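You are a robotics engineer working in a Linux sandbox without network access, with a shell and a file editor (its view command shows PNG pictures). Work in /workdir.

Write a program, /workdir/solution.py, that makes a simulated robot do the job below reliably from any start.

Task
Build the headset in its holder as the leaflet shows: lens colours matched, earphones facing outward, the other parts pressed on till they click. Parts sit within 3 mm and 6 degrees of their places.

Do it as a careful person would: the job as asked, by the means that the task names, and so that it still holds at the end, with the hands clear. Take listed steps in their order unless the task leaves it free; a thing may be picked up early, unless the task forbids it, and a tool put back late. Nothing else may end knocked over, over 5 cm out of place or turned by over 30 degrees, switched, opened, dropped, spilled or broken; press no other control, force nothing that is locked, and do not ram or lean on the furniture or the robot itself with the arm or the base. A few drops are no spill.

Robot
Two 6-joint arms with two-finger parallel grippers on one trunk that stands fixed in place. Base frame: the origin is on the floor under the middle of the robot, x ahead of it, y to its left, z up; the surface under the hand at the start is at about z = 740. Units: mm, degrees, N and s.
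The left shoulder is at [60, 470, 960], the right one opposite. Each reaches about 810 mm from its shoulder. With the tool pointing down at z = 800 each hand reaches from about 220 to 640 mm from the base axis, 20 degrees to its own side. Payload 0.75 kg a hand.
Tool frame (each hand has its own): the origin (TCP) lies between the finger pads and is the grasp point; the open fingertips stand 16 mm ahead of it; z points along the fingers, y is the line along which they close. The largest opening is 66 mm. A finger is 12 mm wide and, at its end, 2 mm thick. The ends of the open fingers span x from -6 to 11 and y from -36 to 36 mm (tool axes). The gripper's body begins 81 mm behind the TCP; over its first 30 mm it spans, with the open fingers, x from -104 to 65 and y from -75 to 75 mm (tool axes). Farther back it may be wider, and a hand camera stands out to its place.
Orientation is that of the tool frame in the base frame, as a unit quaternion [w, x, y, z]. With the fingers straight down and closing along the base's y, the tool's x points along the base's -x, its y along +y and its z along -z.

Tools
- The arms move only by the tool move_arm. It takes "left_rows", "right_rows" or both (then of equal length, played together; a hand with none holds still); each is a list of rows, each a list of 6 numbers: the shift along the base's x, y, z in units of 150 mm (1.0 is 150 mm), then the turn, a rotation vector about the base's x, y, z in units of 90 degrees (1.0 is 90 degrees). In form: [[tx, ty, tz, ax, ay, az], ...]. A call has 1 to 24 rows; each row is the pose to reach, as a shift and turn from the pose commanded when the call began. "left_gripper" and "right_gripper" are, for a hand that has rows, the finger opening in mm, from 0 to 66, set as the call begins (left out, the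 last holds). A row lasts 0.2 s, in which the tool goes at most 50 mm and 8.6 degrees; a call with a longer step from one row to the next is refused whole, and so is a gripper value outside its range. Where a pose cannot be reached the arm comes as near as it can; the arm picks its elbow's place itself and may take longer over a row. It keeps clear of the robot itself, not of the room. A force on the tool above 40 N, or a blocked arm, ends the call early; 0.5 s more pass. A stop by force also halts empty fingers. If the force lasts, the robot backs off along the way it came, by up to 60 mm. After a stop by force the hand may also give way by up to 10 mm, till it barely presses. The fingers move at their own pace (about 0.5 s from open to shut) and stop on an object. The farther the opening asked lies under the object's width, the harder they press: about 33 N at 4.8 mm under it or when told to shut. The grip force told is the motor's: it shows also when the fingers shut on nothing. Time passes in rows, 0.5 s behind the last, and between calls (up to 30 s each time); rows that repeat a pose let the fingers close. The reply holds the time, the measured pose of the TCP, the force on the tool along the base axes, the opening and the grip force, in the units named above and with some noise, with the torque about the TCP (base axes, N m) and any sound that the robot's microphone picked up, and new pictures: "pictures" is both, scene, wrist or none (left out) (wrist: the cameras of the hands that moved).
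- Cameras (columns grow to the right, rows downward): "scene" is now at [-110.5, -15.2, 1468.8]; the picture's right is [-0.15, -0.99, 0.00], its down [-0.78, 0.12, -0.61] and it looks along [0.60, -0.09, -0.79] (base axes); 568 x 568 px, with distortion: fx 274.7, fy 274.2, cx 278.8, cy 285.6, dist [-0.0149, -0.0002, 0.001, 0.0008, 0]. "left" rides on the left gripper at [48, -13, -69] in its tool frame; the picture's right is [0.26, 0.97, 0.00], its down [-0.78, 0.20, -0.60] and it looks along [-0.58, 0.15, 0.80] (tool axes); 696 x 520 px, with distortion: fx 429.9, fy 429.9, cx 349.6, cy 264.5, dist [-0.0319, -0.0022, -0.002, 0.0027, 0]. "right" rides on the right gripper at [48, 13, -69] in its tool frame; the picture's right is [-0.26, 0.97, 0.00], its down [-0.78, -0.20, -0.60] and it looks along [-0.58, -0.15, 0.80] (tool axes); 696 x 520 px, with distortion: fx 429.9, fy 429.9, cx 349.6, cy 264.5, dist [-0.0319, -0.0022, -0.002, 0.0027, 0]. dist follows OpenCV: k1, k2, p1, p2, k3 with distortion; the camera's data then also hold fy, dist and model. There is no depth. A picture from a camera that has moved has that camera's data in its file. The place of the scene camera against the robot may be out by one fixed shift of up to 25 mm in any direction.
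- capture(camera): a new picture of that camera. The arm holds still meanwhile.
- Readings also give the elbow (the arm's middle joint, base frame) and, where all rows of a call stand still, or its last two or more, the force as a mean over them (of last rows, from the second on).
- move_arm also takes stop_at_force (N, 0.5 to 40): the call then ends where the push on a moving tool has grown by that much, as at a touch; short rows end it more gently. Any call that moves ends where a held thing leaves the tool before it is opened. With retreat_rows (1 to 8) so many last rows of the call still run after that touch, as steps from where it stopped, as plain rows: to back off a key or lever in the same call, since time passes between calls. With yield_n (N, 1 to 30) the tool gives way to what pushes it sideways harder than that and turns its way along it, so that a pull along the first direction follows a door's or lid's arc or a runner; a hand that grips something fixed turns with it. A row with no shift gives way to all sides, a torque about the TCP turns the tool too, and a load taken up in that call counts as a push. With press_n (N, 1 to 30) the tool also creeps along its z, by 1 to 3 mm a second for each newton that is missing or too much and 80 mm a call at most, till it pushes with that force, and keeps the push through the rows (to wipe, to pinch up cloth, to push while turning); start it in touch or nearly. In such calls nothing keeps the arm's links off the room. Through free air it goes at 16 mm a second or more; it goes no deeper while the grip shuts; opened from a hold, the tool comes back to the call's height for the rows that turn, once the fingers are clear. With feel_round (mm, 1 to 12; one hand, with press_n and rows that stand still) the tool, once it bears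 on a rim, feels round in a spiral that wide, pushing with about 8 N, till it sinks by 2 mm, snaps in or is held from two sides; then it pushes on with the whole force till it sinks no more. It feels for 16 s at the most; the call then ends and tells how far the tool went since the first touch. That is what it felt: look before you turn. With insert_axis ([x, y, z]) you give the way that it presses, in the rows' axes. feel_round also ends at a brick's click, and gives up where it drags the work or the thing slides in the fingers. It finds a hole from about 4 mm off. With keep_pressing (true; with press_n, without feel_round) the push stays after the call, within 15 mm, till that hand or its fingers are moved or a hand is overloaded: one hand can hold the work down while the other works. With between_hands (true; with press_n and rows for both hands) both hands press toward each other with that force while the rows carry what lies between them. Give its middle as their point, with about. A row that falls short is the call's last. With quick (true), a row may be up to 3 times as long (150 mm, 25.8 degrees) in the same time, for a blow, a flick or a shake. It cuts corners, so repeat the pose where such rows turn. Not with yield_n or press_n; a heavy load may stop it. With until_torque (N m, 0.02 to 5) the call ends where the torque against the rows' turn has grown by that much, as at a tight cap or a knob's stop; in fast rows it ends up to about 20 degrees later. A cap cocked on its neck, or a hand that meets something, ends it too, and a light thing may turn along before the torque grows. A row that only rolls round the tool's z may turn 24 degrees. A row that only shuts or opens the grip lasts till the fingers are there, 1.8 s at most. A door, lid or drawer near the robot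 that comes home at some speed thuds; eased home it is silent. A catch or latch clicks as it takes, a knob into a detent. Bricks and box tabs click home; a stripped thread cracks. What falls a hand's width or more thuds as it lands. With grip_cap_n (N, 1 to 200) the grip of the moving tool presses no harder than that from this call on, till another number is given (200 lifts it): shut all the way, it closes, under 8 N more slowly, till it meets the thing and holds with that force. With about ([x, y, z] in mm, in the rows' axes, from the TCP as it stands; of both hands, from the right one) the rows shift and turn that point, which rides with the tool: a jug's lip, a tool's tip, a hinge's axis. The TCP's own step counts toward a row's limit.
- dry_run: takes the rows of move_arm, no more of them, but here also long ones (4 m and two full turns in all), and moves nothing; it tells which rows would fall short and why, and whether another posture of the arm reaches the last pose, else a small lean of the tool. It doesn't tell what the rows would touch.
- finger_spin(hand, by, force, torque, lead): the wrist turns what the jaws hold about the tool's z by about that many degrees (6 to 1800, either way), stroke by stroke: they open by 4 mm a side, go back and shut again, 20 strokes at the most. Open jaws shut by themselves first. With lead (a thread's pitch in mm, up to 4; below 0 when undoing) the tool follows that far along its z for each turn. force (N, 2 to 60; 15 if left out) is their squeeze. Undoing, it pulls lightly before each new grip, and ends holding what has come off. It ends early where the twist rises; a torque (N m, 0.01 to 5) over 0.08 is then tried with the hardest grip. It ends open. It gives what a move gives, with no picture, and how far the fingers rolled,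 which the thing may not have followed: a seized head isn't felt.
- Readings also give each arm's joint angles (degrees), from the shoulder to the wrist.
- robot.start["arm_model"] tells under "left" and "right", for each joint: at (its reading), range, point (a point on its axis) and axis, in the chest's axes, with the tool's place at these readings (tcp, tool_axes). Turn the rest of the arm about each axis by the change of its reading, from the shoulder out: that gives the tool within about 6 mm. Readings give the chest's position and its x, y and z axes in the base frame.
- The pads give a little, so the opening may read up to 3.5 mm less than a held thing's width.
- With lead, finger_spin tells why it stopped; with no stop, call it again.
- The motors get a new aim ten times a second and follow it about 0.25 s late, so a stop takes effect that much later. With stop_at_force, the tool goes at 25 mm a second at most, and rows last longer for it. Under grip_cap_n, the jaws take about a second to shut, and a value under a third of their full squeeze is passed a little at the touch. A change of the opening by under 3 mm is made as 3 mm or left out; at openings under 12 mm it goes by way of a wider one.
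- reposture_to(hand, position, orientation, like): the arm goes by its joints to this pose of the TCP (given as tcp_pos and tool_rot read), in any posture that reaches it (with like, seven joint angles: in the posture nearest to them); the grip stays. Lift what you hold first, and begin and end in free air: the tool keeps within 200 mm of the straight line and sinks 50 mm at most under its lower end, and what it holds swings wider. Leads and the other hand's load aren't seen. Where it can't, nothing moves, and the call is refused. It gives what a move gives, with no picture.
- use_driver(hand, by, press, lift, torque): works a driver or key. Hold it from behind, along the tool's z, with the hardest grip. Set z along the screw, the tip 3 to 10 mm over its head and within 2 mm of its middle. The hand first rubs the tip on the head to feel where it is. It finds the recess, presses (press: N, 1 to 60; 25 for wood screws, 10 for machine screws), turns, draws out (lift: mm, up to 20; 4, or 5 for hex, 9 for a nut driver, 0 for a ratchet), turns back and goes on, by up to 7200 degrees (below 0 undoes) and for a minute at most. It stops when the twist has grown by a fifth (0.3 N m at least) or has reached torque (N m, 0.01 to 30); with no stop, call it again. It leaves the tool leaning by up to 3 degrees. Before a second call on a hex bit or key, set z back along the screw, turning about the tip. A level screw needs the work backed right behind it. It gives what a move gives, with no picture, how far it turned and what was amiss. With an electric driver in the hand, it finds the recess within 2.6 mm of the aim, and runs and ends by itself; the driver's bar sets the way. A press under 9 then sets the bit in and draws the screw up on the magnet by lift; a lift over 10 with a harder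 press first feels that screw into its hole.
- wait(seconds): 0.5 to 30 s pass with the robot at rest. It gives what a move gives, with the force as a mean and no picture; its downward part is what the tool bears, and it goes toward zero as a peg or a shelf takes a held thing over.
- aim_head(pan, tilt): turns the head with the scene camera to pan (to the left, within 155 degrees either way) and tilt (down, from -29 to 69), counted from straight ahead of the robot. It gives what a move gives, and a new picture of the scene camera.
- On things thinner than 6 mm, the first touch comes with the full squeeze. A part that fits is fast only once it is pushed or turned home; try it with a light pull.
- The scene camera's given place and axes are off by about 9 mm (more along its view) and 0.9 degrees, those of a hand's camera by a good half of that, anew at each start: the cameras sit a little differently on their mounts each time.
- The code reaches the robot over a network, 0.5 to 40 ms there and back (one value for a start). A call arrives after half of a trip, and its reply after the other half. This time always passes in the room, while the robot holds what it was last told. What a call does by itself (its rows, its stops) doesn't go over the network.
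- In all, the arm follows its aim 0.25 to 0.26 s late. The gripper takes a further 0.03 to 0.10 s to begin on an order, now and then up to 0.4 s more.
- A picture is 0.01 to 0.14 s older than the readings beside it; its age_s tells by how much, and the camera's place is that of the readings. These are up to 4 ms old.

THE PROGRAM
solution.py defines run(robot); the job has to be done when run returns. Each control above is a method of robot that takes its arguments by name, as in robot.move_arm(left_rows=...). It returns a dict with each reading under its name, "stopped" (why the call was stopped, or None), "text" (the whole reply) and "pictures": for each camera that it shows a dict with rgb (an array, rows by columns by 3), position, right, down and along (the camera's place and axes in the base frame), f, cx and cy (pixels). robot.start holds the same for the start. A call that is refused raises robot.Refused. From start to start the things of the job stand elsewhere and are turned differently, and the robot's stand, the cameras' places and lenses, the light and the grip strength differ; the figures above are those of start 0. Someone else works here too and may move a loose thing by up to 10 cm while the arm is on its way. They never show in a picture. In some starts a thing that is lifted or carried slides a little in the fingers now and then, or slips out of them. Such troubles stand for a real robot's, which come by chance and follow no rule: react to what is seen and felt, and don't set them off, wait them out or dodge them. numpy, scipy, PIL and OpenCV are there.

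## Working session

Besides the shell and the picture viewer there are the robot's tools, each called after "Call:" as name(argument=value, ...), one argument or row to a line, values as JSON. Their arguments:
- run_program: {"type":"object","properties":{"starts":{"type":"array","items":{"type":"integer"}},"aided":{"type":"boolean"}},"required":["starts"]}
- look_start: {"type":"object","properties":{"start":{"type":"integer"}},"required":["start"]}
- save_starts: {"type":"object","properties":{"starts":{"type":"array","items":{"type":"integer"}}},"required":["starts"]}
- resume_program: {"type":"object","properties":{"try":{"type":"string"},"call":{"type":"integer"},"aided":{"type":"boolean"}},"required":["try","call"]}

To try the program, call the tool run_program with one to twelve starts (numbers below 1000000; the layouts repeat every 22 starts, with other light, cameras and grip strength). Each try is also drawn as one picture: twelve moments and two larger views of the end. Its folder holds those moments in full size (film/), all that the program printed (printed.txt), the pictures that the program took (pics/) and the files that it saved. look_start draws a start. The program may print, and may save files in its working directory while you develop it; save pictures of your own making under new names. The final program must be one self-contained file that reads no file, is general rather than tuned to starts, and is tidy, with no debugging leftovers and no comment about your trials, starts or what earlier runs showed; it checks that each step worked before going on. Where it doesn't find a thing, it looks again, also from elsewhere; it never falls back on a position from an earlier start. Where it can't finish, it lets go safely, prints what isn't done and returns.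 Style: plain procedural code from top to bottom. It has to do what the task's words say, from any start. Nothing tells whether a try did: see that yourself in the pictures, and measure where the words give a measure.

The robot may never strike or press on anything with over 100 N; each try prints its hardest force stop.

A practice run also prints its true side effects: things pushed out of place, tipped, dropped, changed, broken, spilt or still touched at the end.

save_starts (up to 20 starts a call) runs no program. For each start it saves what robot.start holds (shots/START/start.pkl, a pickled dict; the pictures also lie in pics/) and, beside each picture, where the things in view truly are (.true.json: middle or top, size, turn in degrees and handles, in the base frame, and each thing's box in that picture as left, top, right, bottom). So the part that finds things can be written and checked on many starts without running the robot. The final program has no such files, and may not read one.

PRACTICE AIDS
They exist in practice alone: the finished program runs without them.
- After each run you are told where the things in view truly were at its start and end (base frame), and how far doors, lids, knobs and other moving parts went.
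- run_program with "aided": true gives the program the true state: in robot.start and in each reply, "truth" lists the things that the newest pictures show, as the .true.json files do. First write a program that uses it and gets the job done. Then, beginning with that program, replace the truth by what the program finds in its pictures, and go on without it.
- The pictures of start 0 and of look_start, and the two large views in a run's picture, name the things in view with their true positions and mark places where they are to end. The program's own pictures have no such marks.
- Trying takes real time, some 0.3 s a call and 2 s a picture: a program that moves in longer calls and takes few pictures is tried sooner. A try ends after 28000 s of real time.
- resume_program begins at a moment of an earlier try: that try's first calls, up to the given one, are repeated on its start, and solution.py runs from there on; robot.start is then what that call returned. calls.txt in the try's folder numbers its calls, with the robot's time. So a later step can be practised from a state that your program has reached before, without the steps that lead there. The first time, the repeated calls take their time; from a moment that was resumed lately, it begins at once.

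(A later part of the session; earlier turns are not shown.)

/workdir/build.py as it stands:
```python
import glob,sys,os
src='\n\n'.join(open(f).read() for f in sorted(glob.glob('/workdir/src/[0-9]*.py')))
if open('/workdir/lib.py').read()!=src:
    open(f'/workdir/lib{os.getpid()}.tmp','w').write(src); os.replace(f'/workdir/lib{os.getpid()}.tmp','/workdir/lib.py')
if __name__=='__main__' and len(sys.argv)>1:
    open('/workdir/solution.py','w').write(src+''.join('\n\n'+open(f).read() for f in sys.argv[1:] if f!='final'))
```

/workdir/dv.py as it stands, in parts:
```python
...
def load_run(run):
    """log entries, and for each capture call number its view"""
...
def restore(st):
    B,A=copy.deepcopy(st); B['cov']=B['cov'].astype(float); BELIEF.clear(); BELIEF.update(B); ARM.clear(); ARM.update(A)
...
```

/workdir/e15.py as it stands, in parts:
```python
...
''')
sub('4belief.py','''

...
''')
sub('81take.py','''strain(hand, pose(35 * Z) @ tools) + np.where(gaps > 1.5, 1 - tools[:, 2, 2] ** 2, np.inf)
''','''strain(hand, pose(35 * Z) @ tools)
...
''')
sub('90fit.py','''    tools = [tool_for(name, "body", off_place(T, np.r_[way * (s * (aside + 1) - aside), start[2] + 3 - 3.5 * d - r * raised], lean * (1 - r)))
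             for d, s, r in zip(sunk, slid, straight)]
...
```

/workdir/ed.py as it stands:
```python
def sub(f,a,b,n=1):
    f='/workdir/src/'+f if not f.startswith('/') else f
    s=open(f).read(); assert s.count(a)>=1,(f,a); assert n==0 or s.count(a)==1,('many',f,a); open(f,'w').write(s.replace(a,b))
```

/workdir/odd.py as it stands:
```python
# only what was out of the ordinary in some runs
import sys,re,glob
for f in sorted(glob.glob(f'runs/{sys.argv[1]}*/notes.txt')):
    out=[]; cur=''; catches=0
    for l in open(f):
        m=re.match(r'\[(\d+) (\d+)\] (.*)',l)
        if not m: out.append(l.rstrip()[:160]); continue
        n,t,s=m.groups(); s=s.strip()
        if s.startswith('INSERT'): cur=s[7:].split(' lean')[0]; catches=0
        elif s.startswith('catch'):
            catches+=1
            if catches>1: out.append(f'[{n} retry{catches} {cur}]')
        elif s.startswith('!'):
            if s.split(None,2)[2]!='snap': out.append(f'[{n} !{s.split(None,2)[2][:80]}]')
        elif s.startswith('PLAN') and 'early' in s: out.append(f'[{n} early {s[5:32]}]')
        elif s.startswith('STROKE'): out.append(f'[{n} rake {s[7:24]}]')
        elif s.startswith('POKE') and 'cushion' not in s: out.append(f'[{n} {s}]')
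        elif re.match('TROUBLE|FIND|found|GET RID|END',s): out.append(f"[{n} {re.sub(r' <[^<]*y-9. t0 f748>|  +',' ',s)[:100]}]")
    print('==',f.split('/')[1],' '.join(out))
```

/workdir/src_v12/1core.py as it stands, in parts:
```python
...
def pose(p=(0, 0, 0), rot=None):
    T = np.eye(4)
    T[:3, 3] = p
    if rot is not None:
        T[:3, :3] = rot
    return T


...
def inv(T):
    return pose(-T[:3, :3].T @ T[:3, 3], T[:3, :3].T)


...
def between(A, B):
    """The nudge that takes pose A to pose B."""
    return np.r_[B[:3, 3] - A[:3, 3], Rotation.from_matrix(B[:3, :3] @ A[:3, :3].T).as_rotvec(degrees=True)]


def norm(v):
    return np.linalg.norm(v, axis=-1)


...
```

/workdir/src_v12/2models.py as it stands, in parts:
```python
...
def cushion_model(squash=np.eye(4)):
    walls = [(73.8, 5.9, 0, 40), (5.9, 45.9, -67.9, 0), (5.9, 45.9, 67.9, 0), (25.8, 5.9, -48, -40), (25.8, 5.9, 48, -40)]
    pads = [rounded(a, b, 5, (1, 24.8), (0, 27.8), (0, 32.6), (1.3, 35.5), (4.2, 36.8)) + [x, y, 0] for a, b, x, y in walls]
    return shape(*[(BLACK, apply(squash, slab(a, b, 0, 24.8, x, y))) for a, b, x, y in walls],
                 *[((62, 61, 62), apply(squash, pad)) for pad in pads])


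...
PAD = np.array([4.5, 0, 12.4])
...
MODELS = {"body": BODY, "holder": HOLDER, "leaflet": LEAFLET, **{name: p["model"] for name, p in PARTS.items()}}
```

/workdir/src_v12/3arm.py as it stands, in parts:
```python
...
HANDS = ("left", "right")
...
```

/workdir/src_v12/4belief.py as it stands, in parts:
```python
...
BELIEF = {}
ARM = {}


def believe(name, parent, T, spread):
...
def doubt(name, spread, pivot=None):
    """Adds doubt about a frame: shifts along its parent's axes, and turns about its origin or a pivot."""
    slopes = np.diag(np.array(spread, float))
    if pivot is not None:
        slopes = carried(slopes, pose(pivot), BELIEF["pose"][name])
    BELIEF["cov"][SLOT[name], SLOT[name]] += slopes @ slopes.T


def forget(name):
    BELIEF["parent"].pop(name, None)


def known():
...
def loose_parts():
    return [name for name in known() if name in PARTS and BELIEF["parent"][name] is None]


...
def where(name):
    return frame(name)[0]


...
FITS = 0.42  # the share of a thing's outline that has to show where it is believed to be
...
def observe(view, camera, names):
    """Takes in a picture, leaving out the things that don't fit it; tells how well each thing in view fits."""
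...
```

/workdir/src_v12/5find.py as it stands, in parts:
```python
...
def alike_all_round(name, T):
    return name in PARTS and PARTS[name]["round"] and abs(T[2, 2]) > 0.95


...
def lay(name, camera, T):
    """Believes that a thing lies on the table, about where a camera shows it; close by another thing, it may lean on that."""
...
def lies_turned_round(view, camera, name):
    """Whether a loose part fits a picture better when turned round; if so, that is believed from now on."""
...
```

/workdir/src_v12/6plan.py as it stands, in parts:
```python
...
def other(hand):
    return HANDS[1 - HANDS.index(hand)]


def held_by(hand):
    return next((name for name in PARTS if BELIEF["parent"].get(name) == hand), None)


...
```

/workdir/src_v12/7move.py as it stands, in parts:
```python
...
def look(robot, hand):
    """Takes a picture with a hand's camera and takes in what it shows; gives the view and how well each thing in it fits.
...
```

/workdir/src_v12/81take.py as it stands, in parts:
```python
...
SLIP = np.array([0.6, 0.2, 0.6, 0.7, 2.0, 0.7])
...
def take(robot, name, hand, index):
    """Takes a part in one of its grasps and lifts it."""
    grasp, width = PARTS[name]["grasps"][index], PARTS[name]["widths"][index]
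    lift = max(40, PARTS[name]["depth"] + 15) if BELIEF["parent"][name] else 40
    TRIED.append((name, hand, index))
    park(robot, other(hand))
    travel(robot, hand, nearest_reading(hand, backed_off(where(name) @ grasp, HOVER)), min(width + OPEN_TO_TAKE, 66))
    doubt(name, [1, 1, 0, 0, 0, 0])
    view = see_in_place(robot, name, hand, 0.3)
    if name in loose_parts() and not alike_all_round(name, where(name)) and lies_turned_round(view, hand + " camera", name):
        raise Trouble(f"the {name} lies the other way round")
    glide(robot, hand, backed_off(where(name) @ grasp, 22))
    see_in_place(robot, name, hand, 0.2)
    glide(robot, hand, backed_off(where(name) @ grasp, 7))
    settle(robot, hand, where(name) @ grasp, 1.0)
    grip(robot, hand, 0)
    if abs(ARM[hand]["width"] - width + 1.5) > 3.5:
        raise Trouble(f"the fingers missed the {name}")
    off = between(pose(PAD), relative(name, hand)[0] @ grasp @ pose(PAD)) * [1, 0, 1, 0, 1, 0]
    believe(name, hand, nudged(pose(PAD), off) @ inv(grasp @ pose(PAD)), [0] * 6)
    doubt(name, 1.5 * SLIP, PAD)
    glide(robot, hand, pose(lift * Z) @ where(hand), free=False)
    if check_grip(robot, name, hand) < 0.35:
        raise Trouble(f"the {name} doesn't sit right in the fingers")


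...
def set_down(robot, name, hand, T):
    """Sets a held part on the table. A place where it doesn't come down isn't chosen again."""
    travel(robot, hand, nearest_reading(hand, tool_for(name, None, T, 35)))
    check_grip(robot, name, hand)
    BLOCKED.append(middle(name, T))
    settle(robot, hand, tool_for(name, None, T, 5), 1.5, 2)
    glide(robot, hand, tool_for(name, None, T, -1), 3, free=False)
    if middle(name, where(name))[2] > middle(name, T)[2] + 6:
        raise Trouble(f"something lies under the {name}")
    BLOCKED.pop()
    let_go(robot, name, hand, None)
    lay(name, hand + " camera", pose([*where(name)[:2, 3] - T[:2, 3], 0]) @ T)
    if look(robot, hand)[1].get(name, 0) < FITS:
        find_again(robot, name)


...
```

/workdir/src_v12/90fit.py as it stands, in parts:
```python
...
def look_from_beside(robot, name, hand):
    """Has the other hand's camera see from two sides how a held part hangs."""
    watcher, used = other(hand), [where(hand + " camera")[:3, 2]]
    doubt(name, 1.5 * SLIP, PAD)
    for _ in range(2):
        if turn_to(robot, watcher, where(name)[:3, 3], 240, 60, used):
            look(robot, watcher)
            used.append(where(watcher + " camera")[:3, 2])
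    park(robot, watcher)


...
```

View /workdir/v/c186.png

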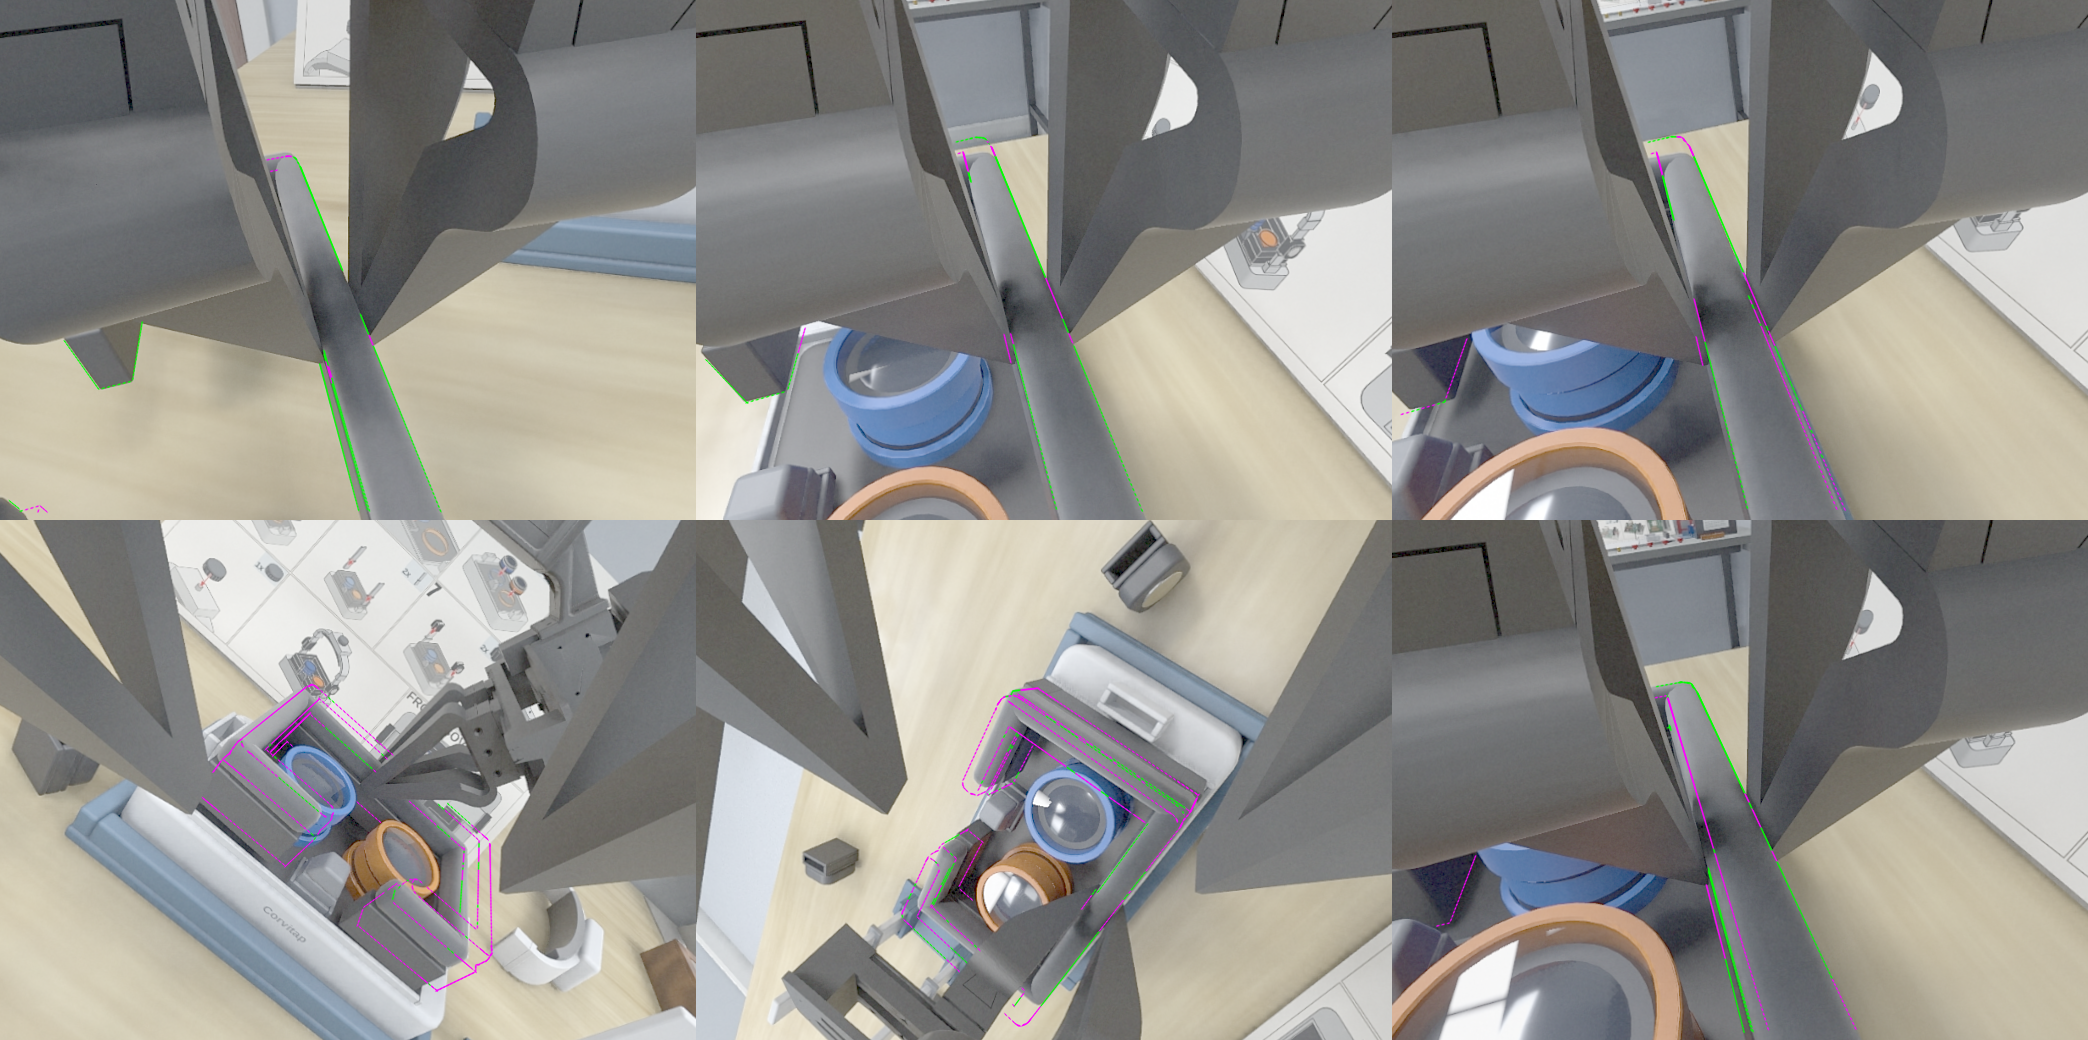

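```bash
cd /workdir; export OMP_NUM_THREADS=1; cat > t_beside.py <<'EOF'
from dv import *
import sys,os
for run in sys.argv[1:]:
    if 'BESIDE' not in open(f'runs/{run}/notes.txt').read(): continue
    L,view=load_run(run)
    for e in L:
        if e[0]!='observe': continue
        restore(e[4]); w=e[2].split()[0]
        if w not in HANDS or held_by(w) or not held_by(other(w)): continue
        h=other(w); name=held_by(h)
        if name=='face cushion':
            held,squash=BELIEF['pose'][name],np.diag([1,np.clip((ARM[h]['width']+1)/12,.6,1),1,1]); MODELS[name]=cushion_model(inv(held)@squash@held)
        v=view(e[1],e[2]); o=[]; T0=BELIEF['pose'][name]
        if e[5].get(name,0)>.55: print(run,e[1],name,'ok',round(e[5][name],2)); continue
        for slip in (.5,4,7):
            restore(e[4]); doubt(name,slip*SLIP,PAD); f=observe(v,e[2],e[3]).get(name,0)
            d=between(inv(pose(PAD))@T0,inv(pose(PAD))@BELIEF['pose'][name]); o.append(f'{f:.2f} {norm(d[:3]):.1f}/{norm(d[3:]):.1f}')
        print(run,e[1],name,' | '.join(o),flush=True)
EOF
R=$(ls runs | grep "^03[1245]_"); (python3 t_beside.py $(echo "$R" | sed -n '1~2p') > v/b1.txt & python3 t_beside.py $(echo "$R" | sed -n '2~2p') > v/b2.txt; wait); cat v/b1.txt v/b2.txt | grep -c " ok "; cat v/b1.txt v/b2.txt | grep -v " ok " | sort
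```

```text
31
032_start169 207 orange lens barrel 0.52 1.5/1.8 | 0.53 1.9/1.6 | 0.58 3.9/1.9
032_start169 209 orange lens barrel 0.49 0.2/1.0 | 0.49 0.8/0.7 | 0.48 3.3/1.7
034_start191 259 orange lens barrel 0.52 0.2/0.3 | 0.54 1.6/0.5 | 0.54 2.7/2.9
035_start186 288 face cushion 0.38 0.0/0.0 | 0.47 10.4/3.8 | 0.48 10.6/3.9
035_start186 290 face cushion 0.40 0.0/0.0 | 0.50 9.1/2.9 | 0.57 10.0/3.7
035_start186 306 face cushion 0.39 0.0/0.0 | 0.46 8.9/4.9 | 0.46 9.0/5.1
035_start186 308 face cushion 0.37 0.0/0.0 | 0.46 9.3/3.0 | 0.49 9.5/3.1
035_start186 324 face cushion 0.44 9.3/3.4 | 0.39 0.0/0.0 | 0.40 0.0/0.0
035_start186 326 face cushion 0.52 0.4/1.1 | 0.52 1.1/1.2 | 0.52 1.3/1.1
```

```bash
cd /workdir; export OMP_NUM_THREADS=1; cat > e20.py <<'EOF'
from ed import sub
sub('90fit.py','''            look(robot, watcher)
''','''            view, fits = look(robot, watcher)
            if fits.get(name, 1) < FITS:
                doubt(name, 4 * SLIP, PAD)
                observe(view, watcher + " camera", [name])
''')
sub('4belief.py','''ARM = {}
''','''ARM = {}
PUT_DOWN = set()  # parts that lie as a hand has left them
''')
sub('4belief.py','''    BELIEF["parent"].pop(name, None)
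''','''    BELIEF["parent"].pop(name, None)
    PUT_DOWN.discard(name)
''')
sub('81take.py','''    if name in loose_parts() and not alike_all_round(name, where(name)) and lies_turned_round(view, hand + " camera", name):
''','''    doubtful = name in loose_parts() and name not in PUT_DOWN and not alike_all_round(name, where(name))
    if doubtful and lies_turned_round(view, hand + " camera", name):
''')
sub('81take.py','''    lay(name, hand + " camera", pose([*where(name)[:2, 3] - T[:2, 3], 0]) @ T)
''','''    lay(name, hand + " camera", pose([*where(name)[:2, 3] - T[:2, 3], 0]) @ T)
    PUT_DOWN.add(name)
''')
EOF
python3 e20.py; python3 build.py; grep -H "other way round" runs/02[459]_*/notes.txt runs/03[1245]_*/notes.txt | cut -c1-140; grep -H "PLAN orange lens barrel" runs/0{24,25,29,31,32,34,35}_*/notes.txt | awk '$7>8' | cut -c1-140
```

```text
runs/035_start202/notes.txt:[202 340] TROUBLE the orange lens barrel lies the other way round
runs/035_start202/notes.txt:[213 352] TROUBLE the orange lens barrel lies the other way round
runs/035_start202/notes.txt:[181 309] PLAN orange lens barrel 14.58 left 318 None [431. 231. 761.] 
```

```bash
cd /workdir; python3 build.py dbg.py; python3 -c "import ast;ast.parse(open('solution.py').read())"; rm -rf src_v13; cp -r src src_v13
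```

```text
(no output)
```

Call:
run_program(
  starts=[221,223,224,230,231,232,234,235,238,239,240,246],
)

```text
start 221: the program ran to its end; ended at 946 s after 582 calls; force stops 0; side effects: none; picture: runs/036_start221/film.png
truly, at the start (base frame, mm): earphone middle [364.0, -168.0, 758.0], turned 169.0 degrees; earphone middle [342.0, 148.0, 758.0], turned 103.0 degrees; nose guard middle [649.0, 144.0, 747.0], turned 149.0 degrees; blue lens barrel middle [368.0, 400.0, 753.0], turned -13.0 degrees; orange lens barrel middle [349.0, 210.0, 753.0], turned 101.0 degrees; blue lens ring middle [698.0, 312.0, 745.0], turned 62.0 degrees; orange lens ring middle [414.0, 70.0, 745.0], turned -116.0 degrees; face cushion middle [505.0, 315.0, 759.0], turned 23.0 degrees; strap arm middle [467.0, -93.0, 808.0], turned 0.0 degrees; strap arm middle [527.0, -93.0, 808.0], turned 0.0 degrees; head band middle [608.0, -265.0, 761.0], turned -107.0 degrees; strap dial middle [380.0, -73.0, 747.0], turned 125.0 degrees; headset body middle [547.0, 85.0, 777.0], turned -90.0 degrees
truly, at the end (base frame, mm): earphone middle [547.0, 177.0, 856.0], turned 90.0 degrees; earphone middle [546.0, -8.0, 856.0], turned -90.0 degrees; nose guard middle [513.0, 85.0, 800.0], turned 89.0 degrees; blue lens barrel middle [550.0, 117.0, 801.0], turned -118.0 degrees; orange lens barrel middle [549.0, 53.0, 801.0], turned 176.0 degrees; blue lens ring middle [550.0, 117.0, 814.0], turned 62.0 degrees; orange lens ring middle [549.0, 53.0, 814.0], turned -161.0 degrees; face cushion middle [547.0, 85.0, 807.0], turned -90.0 degrees; strap arm middle [547.0, 172.0, 852.0], turned 90.0 degrees; strap arm middle [546.0, -2.0, 852.0], turned -90.0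 degrees; head band middle [547.0, 85.0, 943.0], turned 90.0 degrees; strap dial middle [547.0, 85.0, 985.0], turned 138.0 degrees; short divider middle [607.0, -480.0, 766.0], turned -90.0 degrees; short divider middle [647.0, -480.0, 766.0], turned -90.0 degrees

start 223: the program ran to its end; ended at 939 s after 573 calls; force stops 0; side effects: none; picture: runs/036_start223/film.png
truly, at the start (base frame, mm): earphone middle [616.0, -142.0, 758.0], turned -154.0 degrees; earphone middle [323.0, -118.0, 758.0], turned 77.0 degrees; nose guard middle [632.0, -208.0, 747.0], turned -161.0 degrees; blue lens barrel middle [309.0, 89.0, 753.0], turned 43.0 degrees; orange lens barrel middle [533.0, 84.0, 753.0], turned 12.0 degrees; blue lens ring middle [615.0, -41.0, 745.0], turned 24.0 degrees; orange lens ring middle [331.0, -295.0, 745.0], turned 78.0 degrees; face cushion middle [510.0, 209.0, 759.0], turned 160.0 degrees; strap arm middle [417.0, -243.0, 808.0], turned 0.0 degrees; strap arm middle [477.0, -243.0, 808.0], turned 0.0 degrees; head band middle [631.0, -355.0, 761.0], turned 44.0 degrees; strap dial middle [362.0, -188.0, 747.0], turned 95.0 degrees; headset body middle [497.0, -65.0, 777.0], turned -90.0 degrees; short divider middle [557.0, -630.0, 766.0], turned -90.0 degrees; short divider middle [597.0, -630.0, 766.0], turned -90.0 degrees; long divider middle [637.0, -630.0, 766.0], turned -90.0 degrees
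truly, at the end (base frame, mm): earphone middle [496.0, -158.0, 856.0], turned -90.0 degrees; earphone middle [496.0, 26.0, 856.0], turned 90.0 degrees; nose guard middle [462.0, -66.0, 800.0], turned 89.0 degrees; blue lens barrel middle [499.0, -34.0, 801.0], turned 13.0 degrees; orange lens barrel middle [499.0, -98.0, 801.0], turned -126.0 degrees; blue lens ring middle [499.0, -34.0, 814.0], turned -16.0 degrees; orange lens ring middle [499.0, -98.0, 814.0], turned -148.0 degrees; face cushion middle [496.0, -66.0, 807.0], turned -90.0 degrees; strap arm middle [496.0, 21.0, 852.0], turned 90.0 degrees; strap arm middle [496.0, -153.0, 852.0], turned -90.0 degrees; head band middle [496.0, -66.0, 943.0], turned 90.0 degrees; strap dial middle [496.0, -66.0, 985.0], turned -174.0 degrees; short divider middle [557.0, -630.0, 766.0], turned -90.0 degrees; short divider middle [597.0, -630.0, 766.0], turned -90.0 degrees

start 224: the program ran to its end; ended at 1030 s after 631 calls; force stops 0; side effects: none; picture: runs/036_start224/film.png
truly, at the start (base frame, mm): earphone middle [459.0, -202.0, 758.0], turned -137.0 degrees; earphone middle [479.0, 60.0, 758.0], turned 92.0 degrees; nose guard middle [575.0, -240.0, 747.0], turned 4.0 degrees; blue lens barrel middle [500.0, 329.0, 753.0], turned 164.0 degrees; orange lens barrel middle [406.0, 184.0, 753.0], turned 154.0 degrees; blue lens ring middle [396.0, -156.0, 745.0], turned 179.0 degrees; orange lens ring middle [398.0, 107.0, 745.0], turned -27.0 degrees; face cushion middle [624.0, 271.0, 759.0], turned -114.0 degrees; strap arm middle [517.0, -143.0, 808.0], turned 0.0 degrees; strap arm middle [577.0, -143.0, 808.0], turned 0.0 degrees; head band middle [740.0, -204.0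, 761.0], turned 124.0 degrees; strap dial middle [622.0, -100.0, 747.0], turned 129.0 degrees; headset body middle [597.0, 35.0, 777.0], turned -90.0 degrees; blue tea caddy middle [662.0, -925.0, 770.0], turned -90.0 degrees; tea chest middle [737.0, -765.0, 761.0], turned -90.0 degrees; black tea caddy middle [662.0, -1000.0, 770.0], turned -90.0 degrees
truly, at the end (base frame, mm): earphone middle [596.0, 128.0, 856.0], turned 90.0 degrees; earphone middle [597.0, -57.0, 856.0], turned -91.0 degrees; nose guard middle [563.0, 36.0, 800.0], turned 90.0 degrees; blue lens barrel middle [600.0, 68.0, 801.0], turned -122.0 degrees; orange lens barrel middle [600.0, 4.0, 801.0], turned 75.0 degrees; blue lens ring middle [600.0, 68.0, 814.0], turned -118.0 degrees; orange lens ring middle [600.0, 4.0, 814.0], turned -115.0 degrees; face cushion middle [597.0, 36.0, 807.0], turned -90.0 degrees; strap arm middle [597.0, 123.0, 852.0], turned -90.0 degrees; strap arm middle [597.0, -51.0, 852.0], turned -91.0 degrees; head band middle [597.0, 36.0, 943.0], turned 90.0 degrees; strap dial middle [597.0, 36.0, 985.0], turned -152.0 degrees; short divider middle [657.0, -530.0, 766.0], turned -90.0 degrees

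start 230: the program ran to its end; ended at 837 s after 525 calls; force stops 0; side effects: none; picture: runs/036_start230/film.png
truly, at the start (base frame, mm): earphone middle [458.0, 27.0, 758.0], turned -21.0 degrees; earphone middle [327.0, -302.0, 758.0], turned -73.0 degrees; nose guard middle [272.0, 119.0, 747.0], turned 102.0 degrees; blue lens barrel middle [396.0, 172.0, 753.0], turned 23.0 degrees; orange lens barrel middle [580.0, 46.0, 753.0], turned 39.0 degrees; blue lens ring middle [367.0, -176.0, 745.0], turned 99.0 degrees; orange lens ring middle [338.0, 43.0, 745.0], turned -105.0 degrees; face cushion middle [538.0, 157.0, 759.0], turned 169.0 degrees; strap arm middle [417.0, -293.0, 808.0], turned 0.0 degrees; strap arm middle [477.0, -293.0, 808.0], turned 0.0 degrees; head band middle [660.0, -370.0, 761.0], turned -23.0 degrees; strap dial middle [474.0, -375.0, 747.0], turned -58.0 degrees; headset body middle [497.0, -115.0, 777.0], turned -90.0 degrees; leaflet middle [756.0, -50.0, 873.0], turned -91.0 degrees
truly, at the end (base frame, mm): earphone middle [497.0, -208.0, 856.0], turned -90.0 degrees; earphone middle [497.0, -23.0, 856.0], turned 89.0 degrees; nose guard middle [463.0, -115.0, 800.0], turned 89.0 degrees; blue lens barrel middle [500.0, -83.0, 801.0], turned -37.0 degrees; orange lens barrel middle [500.0, -147.0, 801.0], turned -155.0 degrees; blue lens ring middle [500.0, -83.0, 814.0], turned 115.0 degrees; orange lens ring middle [500.0, -147.0, 814.0], turned -75.0 degrees; face cushion middle [497.0, -115.0, 807.0], turned -90.0 degrees; strap arm middle [497.0, -28.0, 852.0], turned -91.0 degrees; strap arm middle [497.0, -202.0, 852.0], turned 90.0 degrees; head band middle [497.0, -115.0, 943.0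], turned 90.0 degrees; strap dial middle [497.0, -115.0, 985.0], turned 33.0 degrees; short divider middle [557.0, -680.0, 766.0], turned -90.0 degrees; short divider middle [597.0, -680.0, 766.0], turned -90.0 degrees

start 231: the program ran to its end; ended at 905 s after 561 calls; force stops 0; side effects: none; picture: runs/036_start231/film.png
truly, at the start (base frame, mm): earphone middle [395.0, -248.0, 758.0], turned 98.0 degrees; earphone middle [518.0, -380.0, 758.0], turned -38.0 degrees; nose guard middle [596.0, -279.0, 747.0], turned 130.0 degrees; blue lens barrel middle [413.0, 196.0, 753.0], turned 50.0 degrees; orange lens barrel middle [421.0, -167.0, 753.0], turned -112.0 degrees; blue lens ring middle [348.0, 99.0, 745.0], turned -122.0 degrees; orange lens ring middle [359.0, -78.0, 745.0], turned 168.0 degrees; face cushion middle [573.0, 112.0, 759.0], turned 59.0 degrees; strap arm middle [467.0, -293.0, 808.0], turned 0.0 degrees; strap arm middle [527.0, -293.0, 808.0], turned 0.0 degrees; head band middle [663.0, -464.0, 761.0], turned -110.0 degrees; strap dial middle [435.0, 87.0, 747.0], turned -115.0 degrees; headset body middle [547.0, -115.0, 777.0], turned -90.0 degrees
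truly, at the end (base frame, mm): earphone middle [546.0, -208.0, 856.0], turned -90.0 degrees; earphone middle [546.0, -23.0, 856.0], turned 89.0 degrees; nose guard middle [512.0, -116.0, 800.0], turned 90.0 degrees; blue lens barrel middle [549.0, -84.0, 801.0], turned 20.0 degrees; orange lens barrel middle [549.0, -148.0, 801.0], turned -127.0 degrees; blue lens ring middle [549.0, -84.0, 814.0], turned -105.0 degrees; orange lens ring middle [549.0, -148.0, 814.0], turned 64.0 degrees; face cushion middle [546.0, -116.0, 807.0], turned -90.0 degrees; strap arm middle [546.0, -29.0, 852.0], turned -91.0 degrees; strap arm middle [546.0, -203.0, 852.0], turned -90.0 degrees; head band middle [546.0, -116.0, 943.0], turned 90.0 degrees; strap dial middle [546.0, -116.0, 985.0], turned -174.0 degrees

start 232: the program ran to its end; ended at 851 s after 564 calls; force stops 0; side effects: none; picture: runs/036_start232/film.png
truly, at the start (base frame, mm): earphone middle [404.0, -26.0, 758.0], turned -2.0 degrees; earphone middle [513.0, -208.0, 758.0], turned -96.0 degrees; nose guard middle [381.0, 68.0, 747.0], turned 97.0 degrees; blue lens barrel middle [633.0, 270.0, 753.0], turned 58.0 degrees; orange lens barrel middle [401.0, 290.0, 753.0], turned -148.0 degrees; blue lens ring middle [360.0, 147.0, 745.0], turned -83.0 degrees; orange lens ring middle [429.0, 150.0, 745.0], turned -95.0 degrees; face cushion middle [517.0, 242.0, 759.0], turned 90.0 degrees; strap arm middle [467.0, -143.0, 808.0], turned 0.0 degrees; strap arm middle [527.0, -143.0, 808.0], turned 0.0 degrees; head band middle [639.0, -310.0, 761.0], turned -98.0 degrees; strap dial middle [674.0, 140.0, 747.0], turned 112.0 degrees; short divider middle [607.0, -530.0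, 766.0], turned -90.0 degrees; headset body middle [547.0, 35.0, 777.0], turned -90.0 degrees; short divider middle [647.0, -530.0, 766.0], turned -90.0 degrees; blue tea caddy middle [612.0, -925.0, 770.0], turned -90.0 degrees
truly, at the end (base frame, mm): earphone middle [546.0, 127.0, 856.0], turned 90.0 degrees; earphone middle [546.0, -58.0, 856.0], turned -90.0 degrees; nose guard middle [512.0, 35.0, 800.0], turned -91.0 degrees; blue lens barrel middle [549.0, 67.0, 801.0], turned 42.0 degrees; orange lens barrel middle [549.0, 3.0, 801.0], turned -43.0 degrees; blue lens ring middle [549.0, 67.0, 814.0], turned -40.0 degrees; orange lens ring middle [549.0, 3.0, 814.0], turned -157.0 degrees; face cushion middle [546.0, 35.0, 807.0], turned -90.0 degrees; strap arm middle [546.0, 122.0, 852.0], turned -90.0 degrees; strap arm middle [546.0, -52.0, 852.0], turned -90.0 degrees; head band middle [546.0, 35.0, 943.0], turned 90.0 degrees; strap dial middle [546.0, 35.0, 985.0], turned 80.0 degrees; short divider middle [607.0, -530.0, 766.0], turned -90.0 degrees; short divider middle [647.0, -530.0, 766.0], turned -90.0 degrees

start 234: the program ran to its end; ended at 996 s after 624 calls; force stops 0; side effects: none; picture: runs/036_start234/film.png
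truly, at the start (base frame, mm): earphone middle [451.0, -122.0, 758.0], turned 26.0 degrees; earphone middle [672.0, -155.0, 758.0], turned -164.0 degrees; nose guard middle [536.0, 151.0, 747.0], turned 6.0 degrees; blue lens barrel middle [352.0, 137.0, 753.0], turned -22.0 degrees; orange lens barrel middle [644.0, 142.0, 753.0], turned 146.0 degrees; blue lens ring middle [437.0, -34.0, 745.0], turned 6.0 degrees; orange lens ring middle [365.0, 30.0, 745.0], turned -166.0 degrees; face cushion middle [411.0, 276.0, 759.0], turned 155.0 degrees; strap arm middle [467.0, -193.0, 808.0], turned 0.0 degrees; strap arm middle [527.0, -193.0, 808.0], turned 0.0 degrees; head band middle [505.0, -393.0, 761.0], turned -165.0 degrees; strap dial middle [569.0, 206.0, 747.0], turned 75.0 degrees; headset body middle [547.0, -15.0, 777.0], turned -90.0 degrees
truly, at the end (base frame, mm): earphone middle [546.0, 77.0, 856.0], turned 90.0 degrees; earphone middle [546.0, -108.0, 856.0], turned -91.0 degrees; nose guard middle [512.0, -16.0, 800.0], turned 90.0 degrees; blue lens barrel middle [549.0, 16.0, 801.0], turned 78.0 degrees; orange lens barrel middle [549.0, -48.0, 801.0], turned 146.0 degrees; blue lens ring middle [549.0, 16.0, 814.0], turned -18.0 degrees; orange lens ring middle [549.0, -48.0, 814.0], turned -136.0 degrees; face cushion middle [546.0, -16.0, 807.0], turned -90.0 degrees; strap arm middle [546.0, 71.0, 852.0], turned -90.0 degrees; strap arm middle [546.0, -103.0, 852.0], turned -91.0 degrees; head band middle [546.0, -16.0, 943.0], turned 90.0 degrees; strap dial middle [546.0, -16.0, 985.0], turned 0.0 degrees; short divider middle [607.0, -580.0, 766.0], turned -90.0 degrees; short divider middle [647.0, -580.0, 766.0], turned -90.0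 degrees

start 235: the program ran to its end; ended at 963 s after 574 calls; force stops 0; side effects: none; picture: runs/036_start235/film.png
truly, at the start (base frame, mm): earphone middle [373.0, -278.0, 758.0], turned 0.0 degrees; earphone middle [435.0, -28.0, 758.0], turned -175.0 degrees; nose guard middle [410.0, -192.0, 747.0], turned -66.0 degrees; blue lens barrel middle [364.0, 45.0, 753.0], turned -145.0 degrees; orange lens barrel middle [435.0, 218.0, 753.0], turned 72.0 degrees; blue lens ring middle [393.0, -116.0, 745.0], turned 29.0 degrees; orange lens ring middle [444.0, 52.0, 745.0], turned 130.0 degrees; face cushion middle [612.0, 213.0, 759.0], turned 123.0 degrees; strap arm middle [467.0, -193.0, 808.0], turned 0.0 degrees; strap arm middle [527.0, -193.0, 808.0], turned 0.0 degrees; head band middle [626.0, -270.0, 761.0], turned 78.0 degrees; strap dial middle [659.0, -86.0, 747.0], turned -75.0 degrees; headset body middle [547.0, -15.0, 777.0], turned -90.0 degrees
truly, at the end (base frame, mm): earphone middle [546.0, -108.0, 856.0], turned -90.0 degrees; earphone middle [546.0, 77.0, 856.0], turned 90.0 degrees; nose guard middle [512.0, -16.0, 800.0], turned -89.0 degrees; blue lens barrel middle [549.0, 16.0, 801.0], turned 125.0 degrees; orange lens barrel middle [549.0, -48.0, 801.0], turned 131.0 degrees; blue lens ring middle [549.0, 17.0, 814.0], turned 45.0 degrees; orange lens ring middle [549.0, -48.0, 814.0], turned 118.0 degrees; face cushion middle [546.0, -16.0, 807.0], turned -90.0 degrees; strap arm middle [546.0, 71.0, 852.0], turned -90.0 degrees; strap arm middle [546.0, -103.0, 852.0], turned -90.0 degrees; head band middle [546.0, -16.0, 943.0], turned 90.0 degrees; strap dial middle [546.0, -16.0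, 985.0], turned -68.0 degrees; short divider middle [607.0, -580.0, 766.0], turned -90.0 degrees; short divider middle [647.0, -580.0, 766.0], turned -90.0 degrees

start 238: the program ran to its end; ended at 950 s after 564 calls; force stops 0; side effects: none; picture: runs/036_start238/film.png
truly, at the start (base frame, mm): earphone middle [348.0, -22.0, 758.0], turned 124.0 degrees; earphone middle [307.0, 147.0, 758.0], turned -99.0 degrees; nose guard middle [625.0, 72.0, 747.0], turned 126.0 degrees; blue lens barrel middle [333.0, 394.0, 753.0], turned -177.0 degrees; orange lens barrel middle [577.0, 283.0, 753.0], turned -22.0 degrees; blue lens ring middle [320.0, 305.0, 745.0], turned -135.0 degrees; orange lens ring middle [297.0, -128.0, 745.0], turned 77.0 degrees; face cushion middle [451.0, 293.0, 759.0], turned 119.0 degrees; strap arm middle [417.0, -93.0, 808.0], turned 0.0 degrees; strap arm middle [477.0, -93.0, 808.0], turned 0.0 degrees; head band middle [572.0, -237.0, 761.0], turned 66.0 degrees; strap dial middle [431.0, -270.0, 747.0], turned -138.0 degrees; headset body middle [497.0, 85.0, 777.0], turned -90.0 degrees
truly, at the end (base frame, mm): earphone middle [497.0, -8.0, 856.0], turned -89.0 degrees; earphone middle [496.0, 177.0, 856.0], turned 91.0 degrees; nose guard middle [462.0, 84.0, 800.0], turned 91.0 degrees; blue lens barrel middle [499.0, 116.0, 801.0], turned 3.0 degrees; orange lens barrel middle [499.0, 52.0, 801.0], turned -82.0 degrees; blue lens ring middle [499.0, 116.0, 814.0], turned 45.0 degrees; orange lens ring middle [499.0, 52.0, 814.0], turned 108.0 degrees; face cushion middle [496.0, 84.0, 807.0], turned -90.0 degrees; strap arm middle [496.0, 171.0, 852.0], turned 91.0 degrees; strap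 arm middle [497.0, -3.0, 852.0], turned -89.0 degrees; head band middle [496.0, 84.0, 943.0], turned 90.0 degrees; strap dial middle [496.0, 84.0, 985.0], turned 179.0 degrees; short divider middle [557.0, -480.0, 766.0], turned -90.0 degrees; short divider middle [597.0, -480.0, 766.0], turned -90.0 degrees; long divider middle [637.0, -480.0, 766.0], turned -90.0 degrees

start 239: the program ran to its end; ended at 1143 s after 660 calls; force stops 0; side effects: none; picture: runs/036_start239/film.png
truly, at the start (base frame, mm): earphone middle [359.0, -139.0, 758.0], turned -105.0 degrees; earphone middle [298.0, 126.0, 758.0], turned 131.0 degrees; nose guard middle [527.0, -219.0, 747.0], turned -6.0 degrees; blue lens barrel middle [455.0, 297.0, 753.0], turned 30.0 degrees; orange lens barrel middle [362.0, 219.0, 753.0], turned 101.0 degrees; blue lens ring middle [607.0, -2.0, 745.0], turned -111.0 degrees; orange lens ring middle [338.0, 32.0, 745.0], turned -135.0 degrees; face cushion middle [496.0, 176.0, 759.0], turned 3.0 degrees; strap arm middle [417.0, -193.0, 808.0], turned 0.0 degrees; strap arm middle [477.0, -193.0, 808.0], turned 0.0 degrees; head band middle [556.0, -333.0, 761.0], turned 176.0 degrees; strap dial middle [613.0, -112.0, 747.0], turned -103.0 degrees; headset body middle [497.0, -15.0, 777.0], turned -90.0 degrees; leaflet middle [756.0, 99.0, 873.0], turned -91.0 degrees
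truly, at the end (base frame, mm): earphone middle [496.0, 77.0, 856.0], turned 89.0 degrees; earphone middle [496.0, -108.0, 856.0], turned -90.0 degrees; nose guard middle [462.0, -16.0, 800.0], turned 90.0 degrees; blue lens barrel middle [499.0, 16.0, 801.0], turned -179.0 degrees; orange lens barrel middle [499.0, -48.0, 801.0], turned 147.0 degrees; blue lens ring middle [499.0, 16.0, 814.0], turned -133.0 degrees; orange lens ring middle [499.0, -48.0, 814.0], turned -150.0 degrees; face cushion middle [496.0, -16.0, 807.0], turned -90.0 degrees; strap arm middle [496.0, 71.0, 852.0], turned -91.0 degrees; strap arm middle [496.0, -103.0, 852.0], turned -90.0 degrees; head band middle [496.0, -16.0, 943.0], turned 90.0 degrees; strap dial middle [496.0, -16.0, 985.0], turned -130.0 degrees; short divider middle [557.0, -580.0, 766.0], turned -90.0 degrees; short divider middle [597.0, -580.0, 766.0], turned -90.0 degrees; long divider middle [637.0, -580.0, 766.0], turned -90.0 degrees

start 240: the program ran to its end; ended at 968 s after 589 calls; force stops 0; side effects: none; picture: runs/036_start240/film.png
truly, at the start (base frame, mm): earphone middle [410.0, 125.0, 758.0], turned -117.0 degrees; earphone middle [473.0, 124.0, 758.0], turned 22.0 degrees; nose guard middle [358.0, -32.0, 747.0], turned -165.0 degrees; blue lens barrel middle [308.0, 281.0, 753.0], turned 120.0 degrees; orange lens barrel middle [641.0, 135.0, 753.0], turned 105.0 degrees; blue lens ring middle [345.0, 209.0, 745.0], turned 179.0 degrees; orange lens ring middle [333.0, 50.0, 745.0], turned 103.0 degrees; face cushion middle [495.0, 257.0, 759.0], turned 100.0 degrees; strap arm middle [467.0, -193.0, 808.0], turned 0.0 degrees; strap arm middle [527.0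, -193.0, 808.0], turned 0.0 degrees; head band middle [682.0, -281.0, 761.0], turned -73.0 degrees; strap dial middle [452.0, -324.0, 747.0], turned 161.0 degrees; headset body middle [547.0, -15.0, 777.0], turned -90.0 degrees
truly, at the end (base frame, mm): earphone middle [546.0, 78.0, 856.0], turned 91.0 degrees; earphone middle [547.0, -107.0, 856.0], turned -91.0 degrees; nose guard middle [513.0, -15.0, 800.0], turned 90.0 degrees; blue lens barrel middle [549.0, 17.0, 801.0], turned -15.0 degrees; orange lens barrel middle [550.0, -47.0, 801.0], turned 106.0 degrees; blue lens ring middle [549.0, 17.0, 814.0], turned -119.0 degrees; orange lens ring middle [550.0, -47.0, 814.0], turned 120.0 degrees; face cushion middle [547.0, -15.0, 807.0], turned -90.0 degrees; strap arm middle [546.0, 72.0, 852.0], turned -89.0 degrees; strap arm middle [547.0, -102.0, 852.0], turned -91.0 degrees; head band middle [547.0, -15.0, 943.0], turned 90.0 degrees; strap dial middle [547.0, -15.0, 985.0], turned 88.0 degrees; short divider middle [607.0, -580.0, 766.0], turned -90.0 degrees; short divider middle [647.0, -580.0, 766.0], turned -90.0 degrees

start 246: the program ran to its end; ended at 977 s after 615 calls; force stops 1, the hardest at 40 N; side effects: none; picture: runs/036_start246/film.png
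truly, at the start (base frame, mm): earphone middle [459.0, -202.0, 758.0], turned -137.0 degrees; earphone middle [479.0, 60.0, 758.0], turned 92.0 degrees; nose guard middle [575.0, -240.0, 747.0], turned 4.0 degrees; blue lens barrel middle [500.0, 329.0, 753.0], turned 164.0 degrees; orange lens barrel middle [406.0, 184.0, 753.0], turned 154.0 degrees; blue lens ring middle [396.0, -156.0, 745.0], turned 179.0 degrees; orange lens ring middle [398.0, 107.0, 745.0], turned -27.0 degrees; face cushion middle [624.0, 271.0, 759.0], turned -114.0 degrees; strap arm middle [517.0, -143.0, 808.0], turned 0.0 degrees; strap arm middle [577.0, -143.0, 808.0], turned 0.0 degrees; head band middle [740.0, -204.0, 761.0], turned 124.0 degrees; strap dial middle [622.0, -100.0, 747.0], turned 129.0 degrees; blue tea caddy middle [662.0, -925.0, 770.0], turned -90.0 degrees; headset body middle [597.0, 35.0, 777.0], turned -90.0 degrees; tea chest middle [737.0, -765.0, 761.0], turned -90.0 degrees; black tea caddy middle [662.0, -1000.0, 770.0], turned -90.0 degrees
truly, at the end (base frame, mm): earphone middle [597.0, -57.0, 856.0], turned -91.0 degrees; earphone middle [596.0, 128.0, 856.0], turned 91.0 degrees; nose guard middle [562.0, 35.0, 800.0], turned 90.0 degrees; blue lens barrel middle [599.0, 67.0, 801.0], turned -94.0 degrees; orange lens barrel middle [599.0, 3.0, 801.0], turned 143.0 degrees; blue lens ring middle [599.0, 67.0, 814.0], turned -163.0 degrees; orange lens ring middle [599.0, 3.0, 814.0], turned -107.0 degrees; face cushion middle [596.0, 35.0, 807.0], turned -90.0 degrees; strap arm middle [596.0, 122.0, 852.0], turned -90.0 degrees; strap arm middle [596.0, -52.0, 852.0], turned -91.0 degrees; head band middle [596.0, 35.0, 943.0], turned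 90.0 degrees; strap dial middle [596.0, 35.0, 985.0], turned 131.0 degrees; short divider middle [657.0, -530.0, 766.0], turned -90.0 degrees
```

```bash
cd /workdir; python3 odd.py 036 2>&1 | sed -E 's/\[[0-9]+ (FIND|found) [^]]*\]?\]( tilt [0-9]+\])?//g' | cut -c1-480; grep -v "obs " runs/036_start246/notes.txt | grep -B9 -A5 "TROUBLE.*stopped" | cut -c1-140; grep -l BUG runs/036*/notes.txt
```

```text
== 036_start221   [45 rake nose guard (np.fl]   [452 TROUBLE the right earphone isn't where it was]   [582 END {'clicks': 10, 'pops': 0}]
== 036_start223     [42 rake blue lens ring (n]   [83 early right earphone 4.09 right 1] [573 END {'clicks': 10, 'pops': 0}]
== 036_start224     [425 TROUBLE the left earphone isn't where it was]   [631 END {'clicks': 10, 'pops': 0}]
== 036_start230     [525 END {'clicks': 10, 'pops': 0}]
== 036_start231   [120 retry2 nose guard right] [135 !pop] [139 POKE nose guard] [561 END {'clicks': 10, 'pops': 0}]
== 036_start232   [45 early strap dial 11.09 left 1446 ] [564 END {'clicks': 10, 'pops': 0}]
== 036_start234     [46 early right earphone 5.94 right 1] [351 retry2 left strap arm right] [365 TROUBLE the left strap arm doesn't go in]   [624 END {'clicks': 10, 'pops': 0}]
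== 036_start235   [45 early strap dial inf left 0 body ] [45 rake strap dial (np.fl]   [90 early strap dial inf left 0 body ] [452 retry2 left earphone left] [574 END {'clicks': 10, 'pops': 0}]
== 036_start238   [49 rake nose guard (np.fl]   [191 TROUBLE the orange lens barrel isn't where it was]   [321 retry2 face cushion left]   [564 END {'clicks': 10, 'pops': 0}]
== 036_start239   [55 rake blue lens ring (n]   [96 rake blue lens ring (i] [96 early left strap arm 12.4 right 1] [116 rake blue lens ring (i] [116 TROUBLE no hand can get at the blue lens ring]   [125 rake blue lens ring (i] [125 TROUBLE no hand can get at the blue lens ring]   [133 rake blue lens ring (i] [133 TROUBLE no hand can get at the blue lens ring] [133 early strap dial 7.76 right 2120 ] [262 rake blue lens ring (n]     [660 END {'clicks': 10, 'pops': 0}]
== 036_start240       [52 rake head band (np.flo]   [117 TROUBLE the nose guard isn't where it was]   [531 POKE head band] [589 END {'clicks': 10, 'pops': 0}]
== 036_start246   [169 !stopped in row 8 (left hand): the force on the tool passed its limit at 40 N (th] [169 TROUBLE the left arm stopped: stopped in row 8 (left hand): the force on the tool passed its limit a] [172 GET RID orange lens barrel]   [587 retry2 strap dial left] [615 END {'clicks': 10, 'pops': 0}]
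[152 256]  let go [-2.8  2.  -4.8 -0.1  0.1 -0.2]  
[153 256] MARK build orange lens barrel
[153 256] PLAN orange lens barrel 4.86 left 775 body [  3. -32.  48.] 
[153 256] TAKE orange lens barrel left 775 lean 37
[163 267]  grip 0.48 40.4 [403. 187. 791.]  
[163 267] INSERT orange lens barrel left lean 37 [40. 62. 41.  4. 37. -5.]
[165 273]  grip 0.58 40.4 [ 2.2  1.1 35.2  0.4 -0.4 -0.3]  
[165 273]  catch [-0.8  0.7]
[169 278]   ! move_arm  stopped in row 8 (left hand): the force on the tool passed its limit at 40 N (the readings are from after the stop);
[169 278] TROUBLE the left arm stopped: stopped in row 8 (left hand): the force on the tool passed its limit at 40 N (the readings are from 
[172 281] GET RID orange lens barrel
[174 284]  grip 0.52 40.4 [409. -28. 787.]  
[178 290]  let go [410. -30. 752.]  
[179 290] FIND orange lens barrel [410. -30. 753.]  
[185 304]  found [409. -29. 753.]   tilt 0
```

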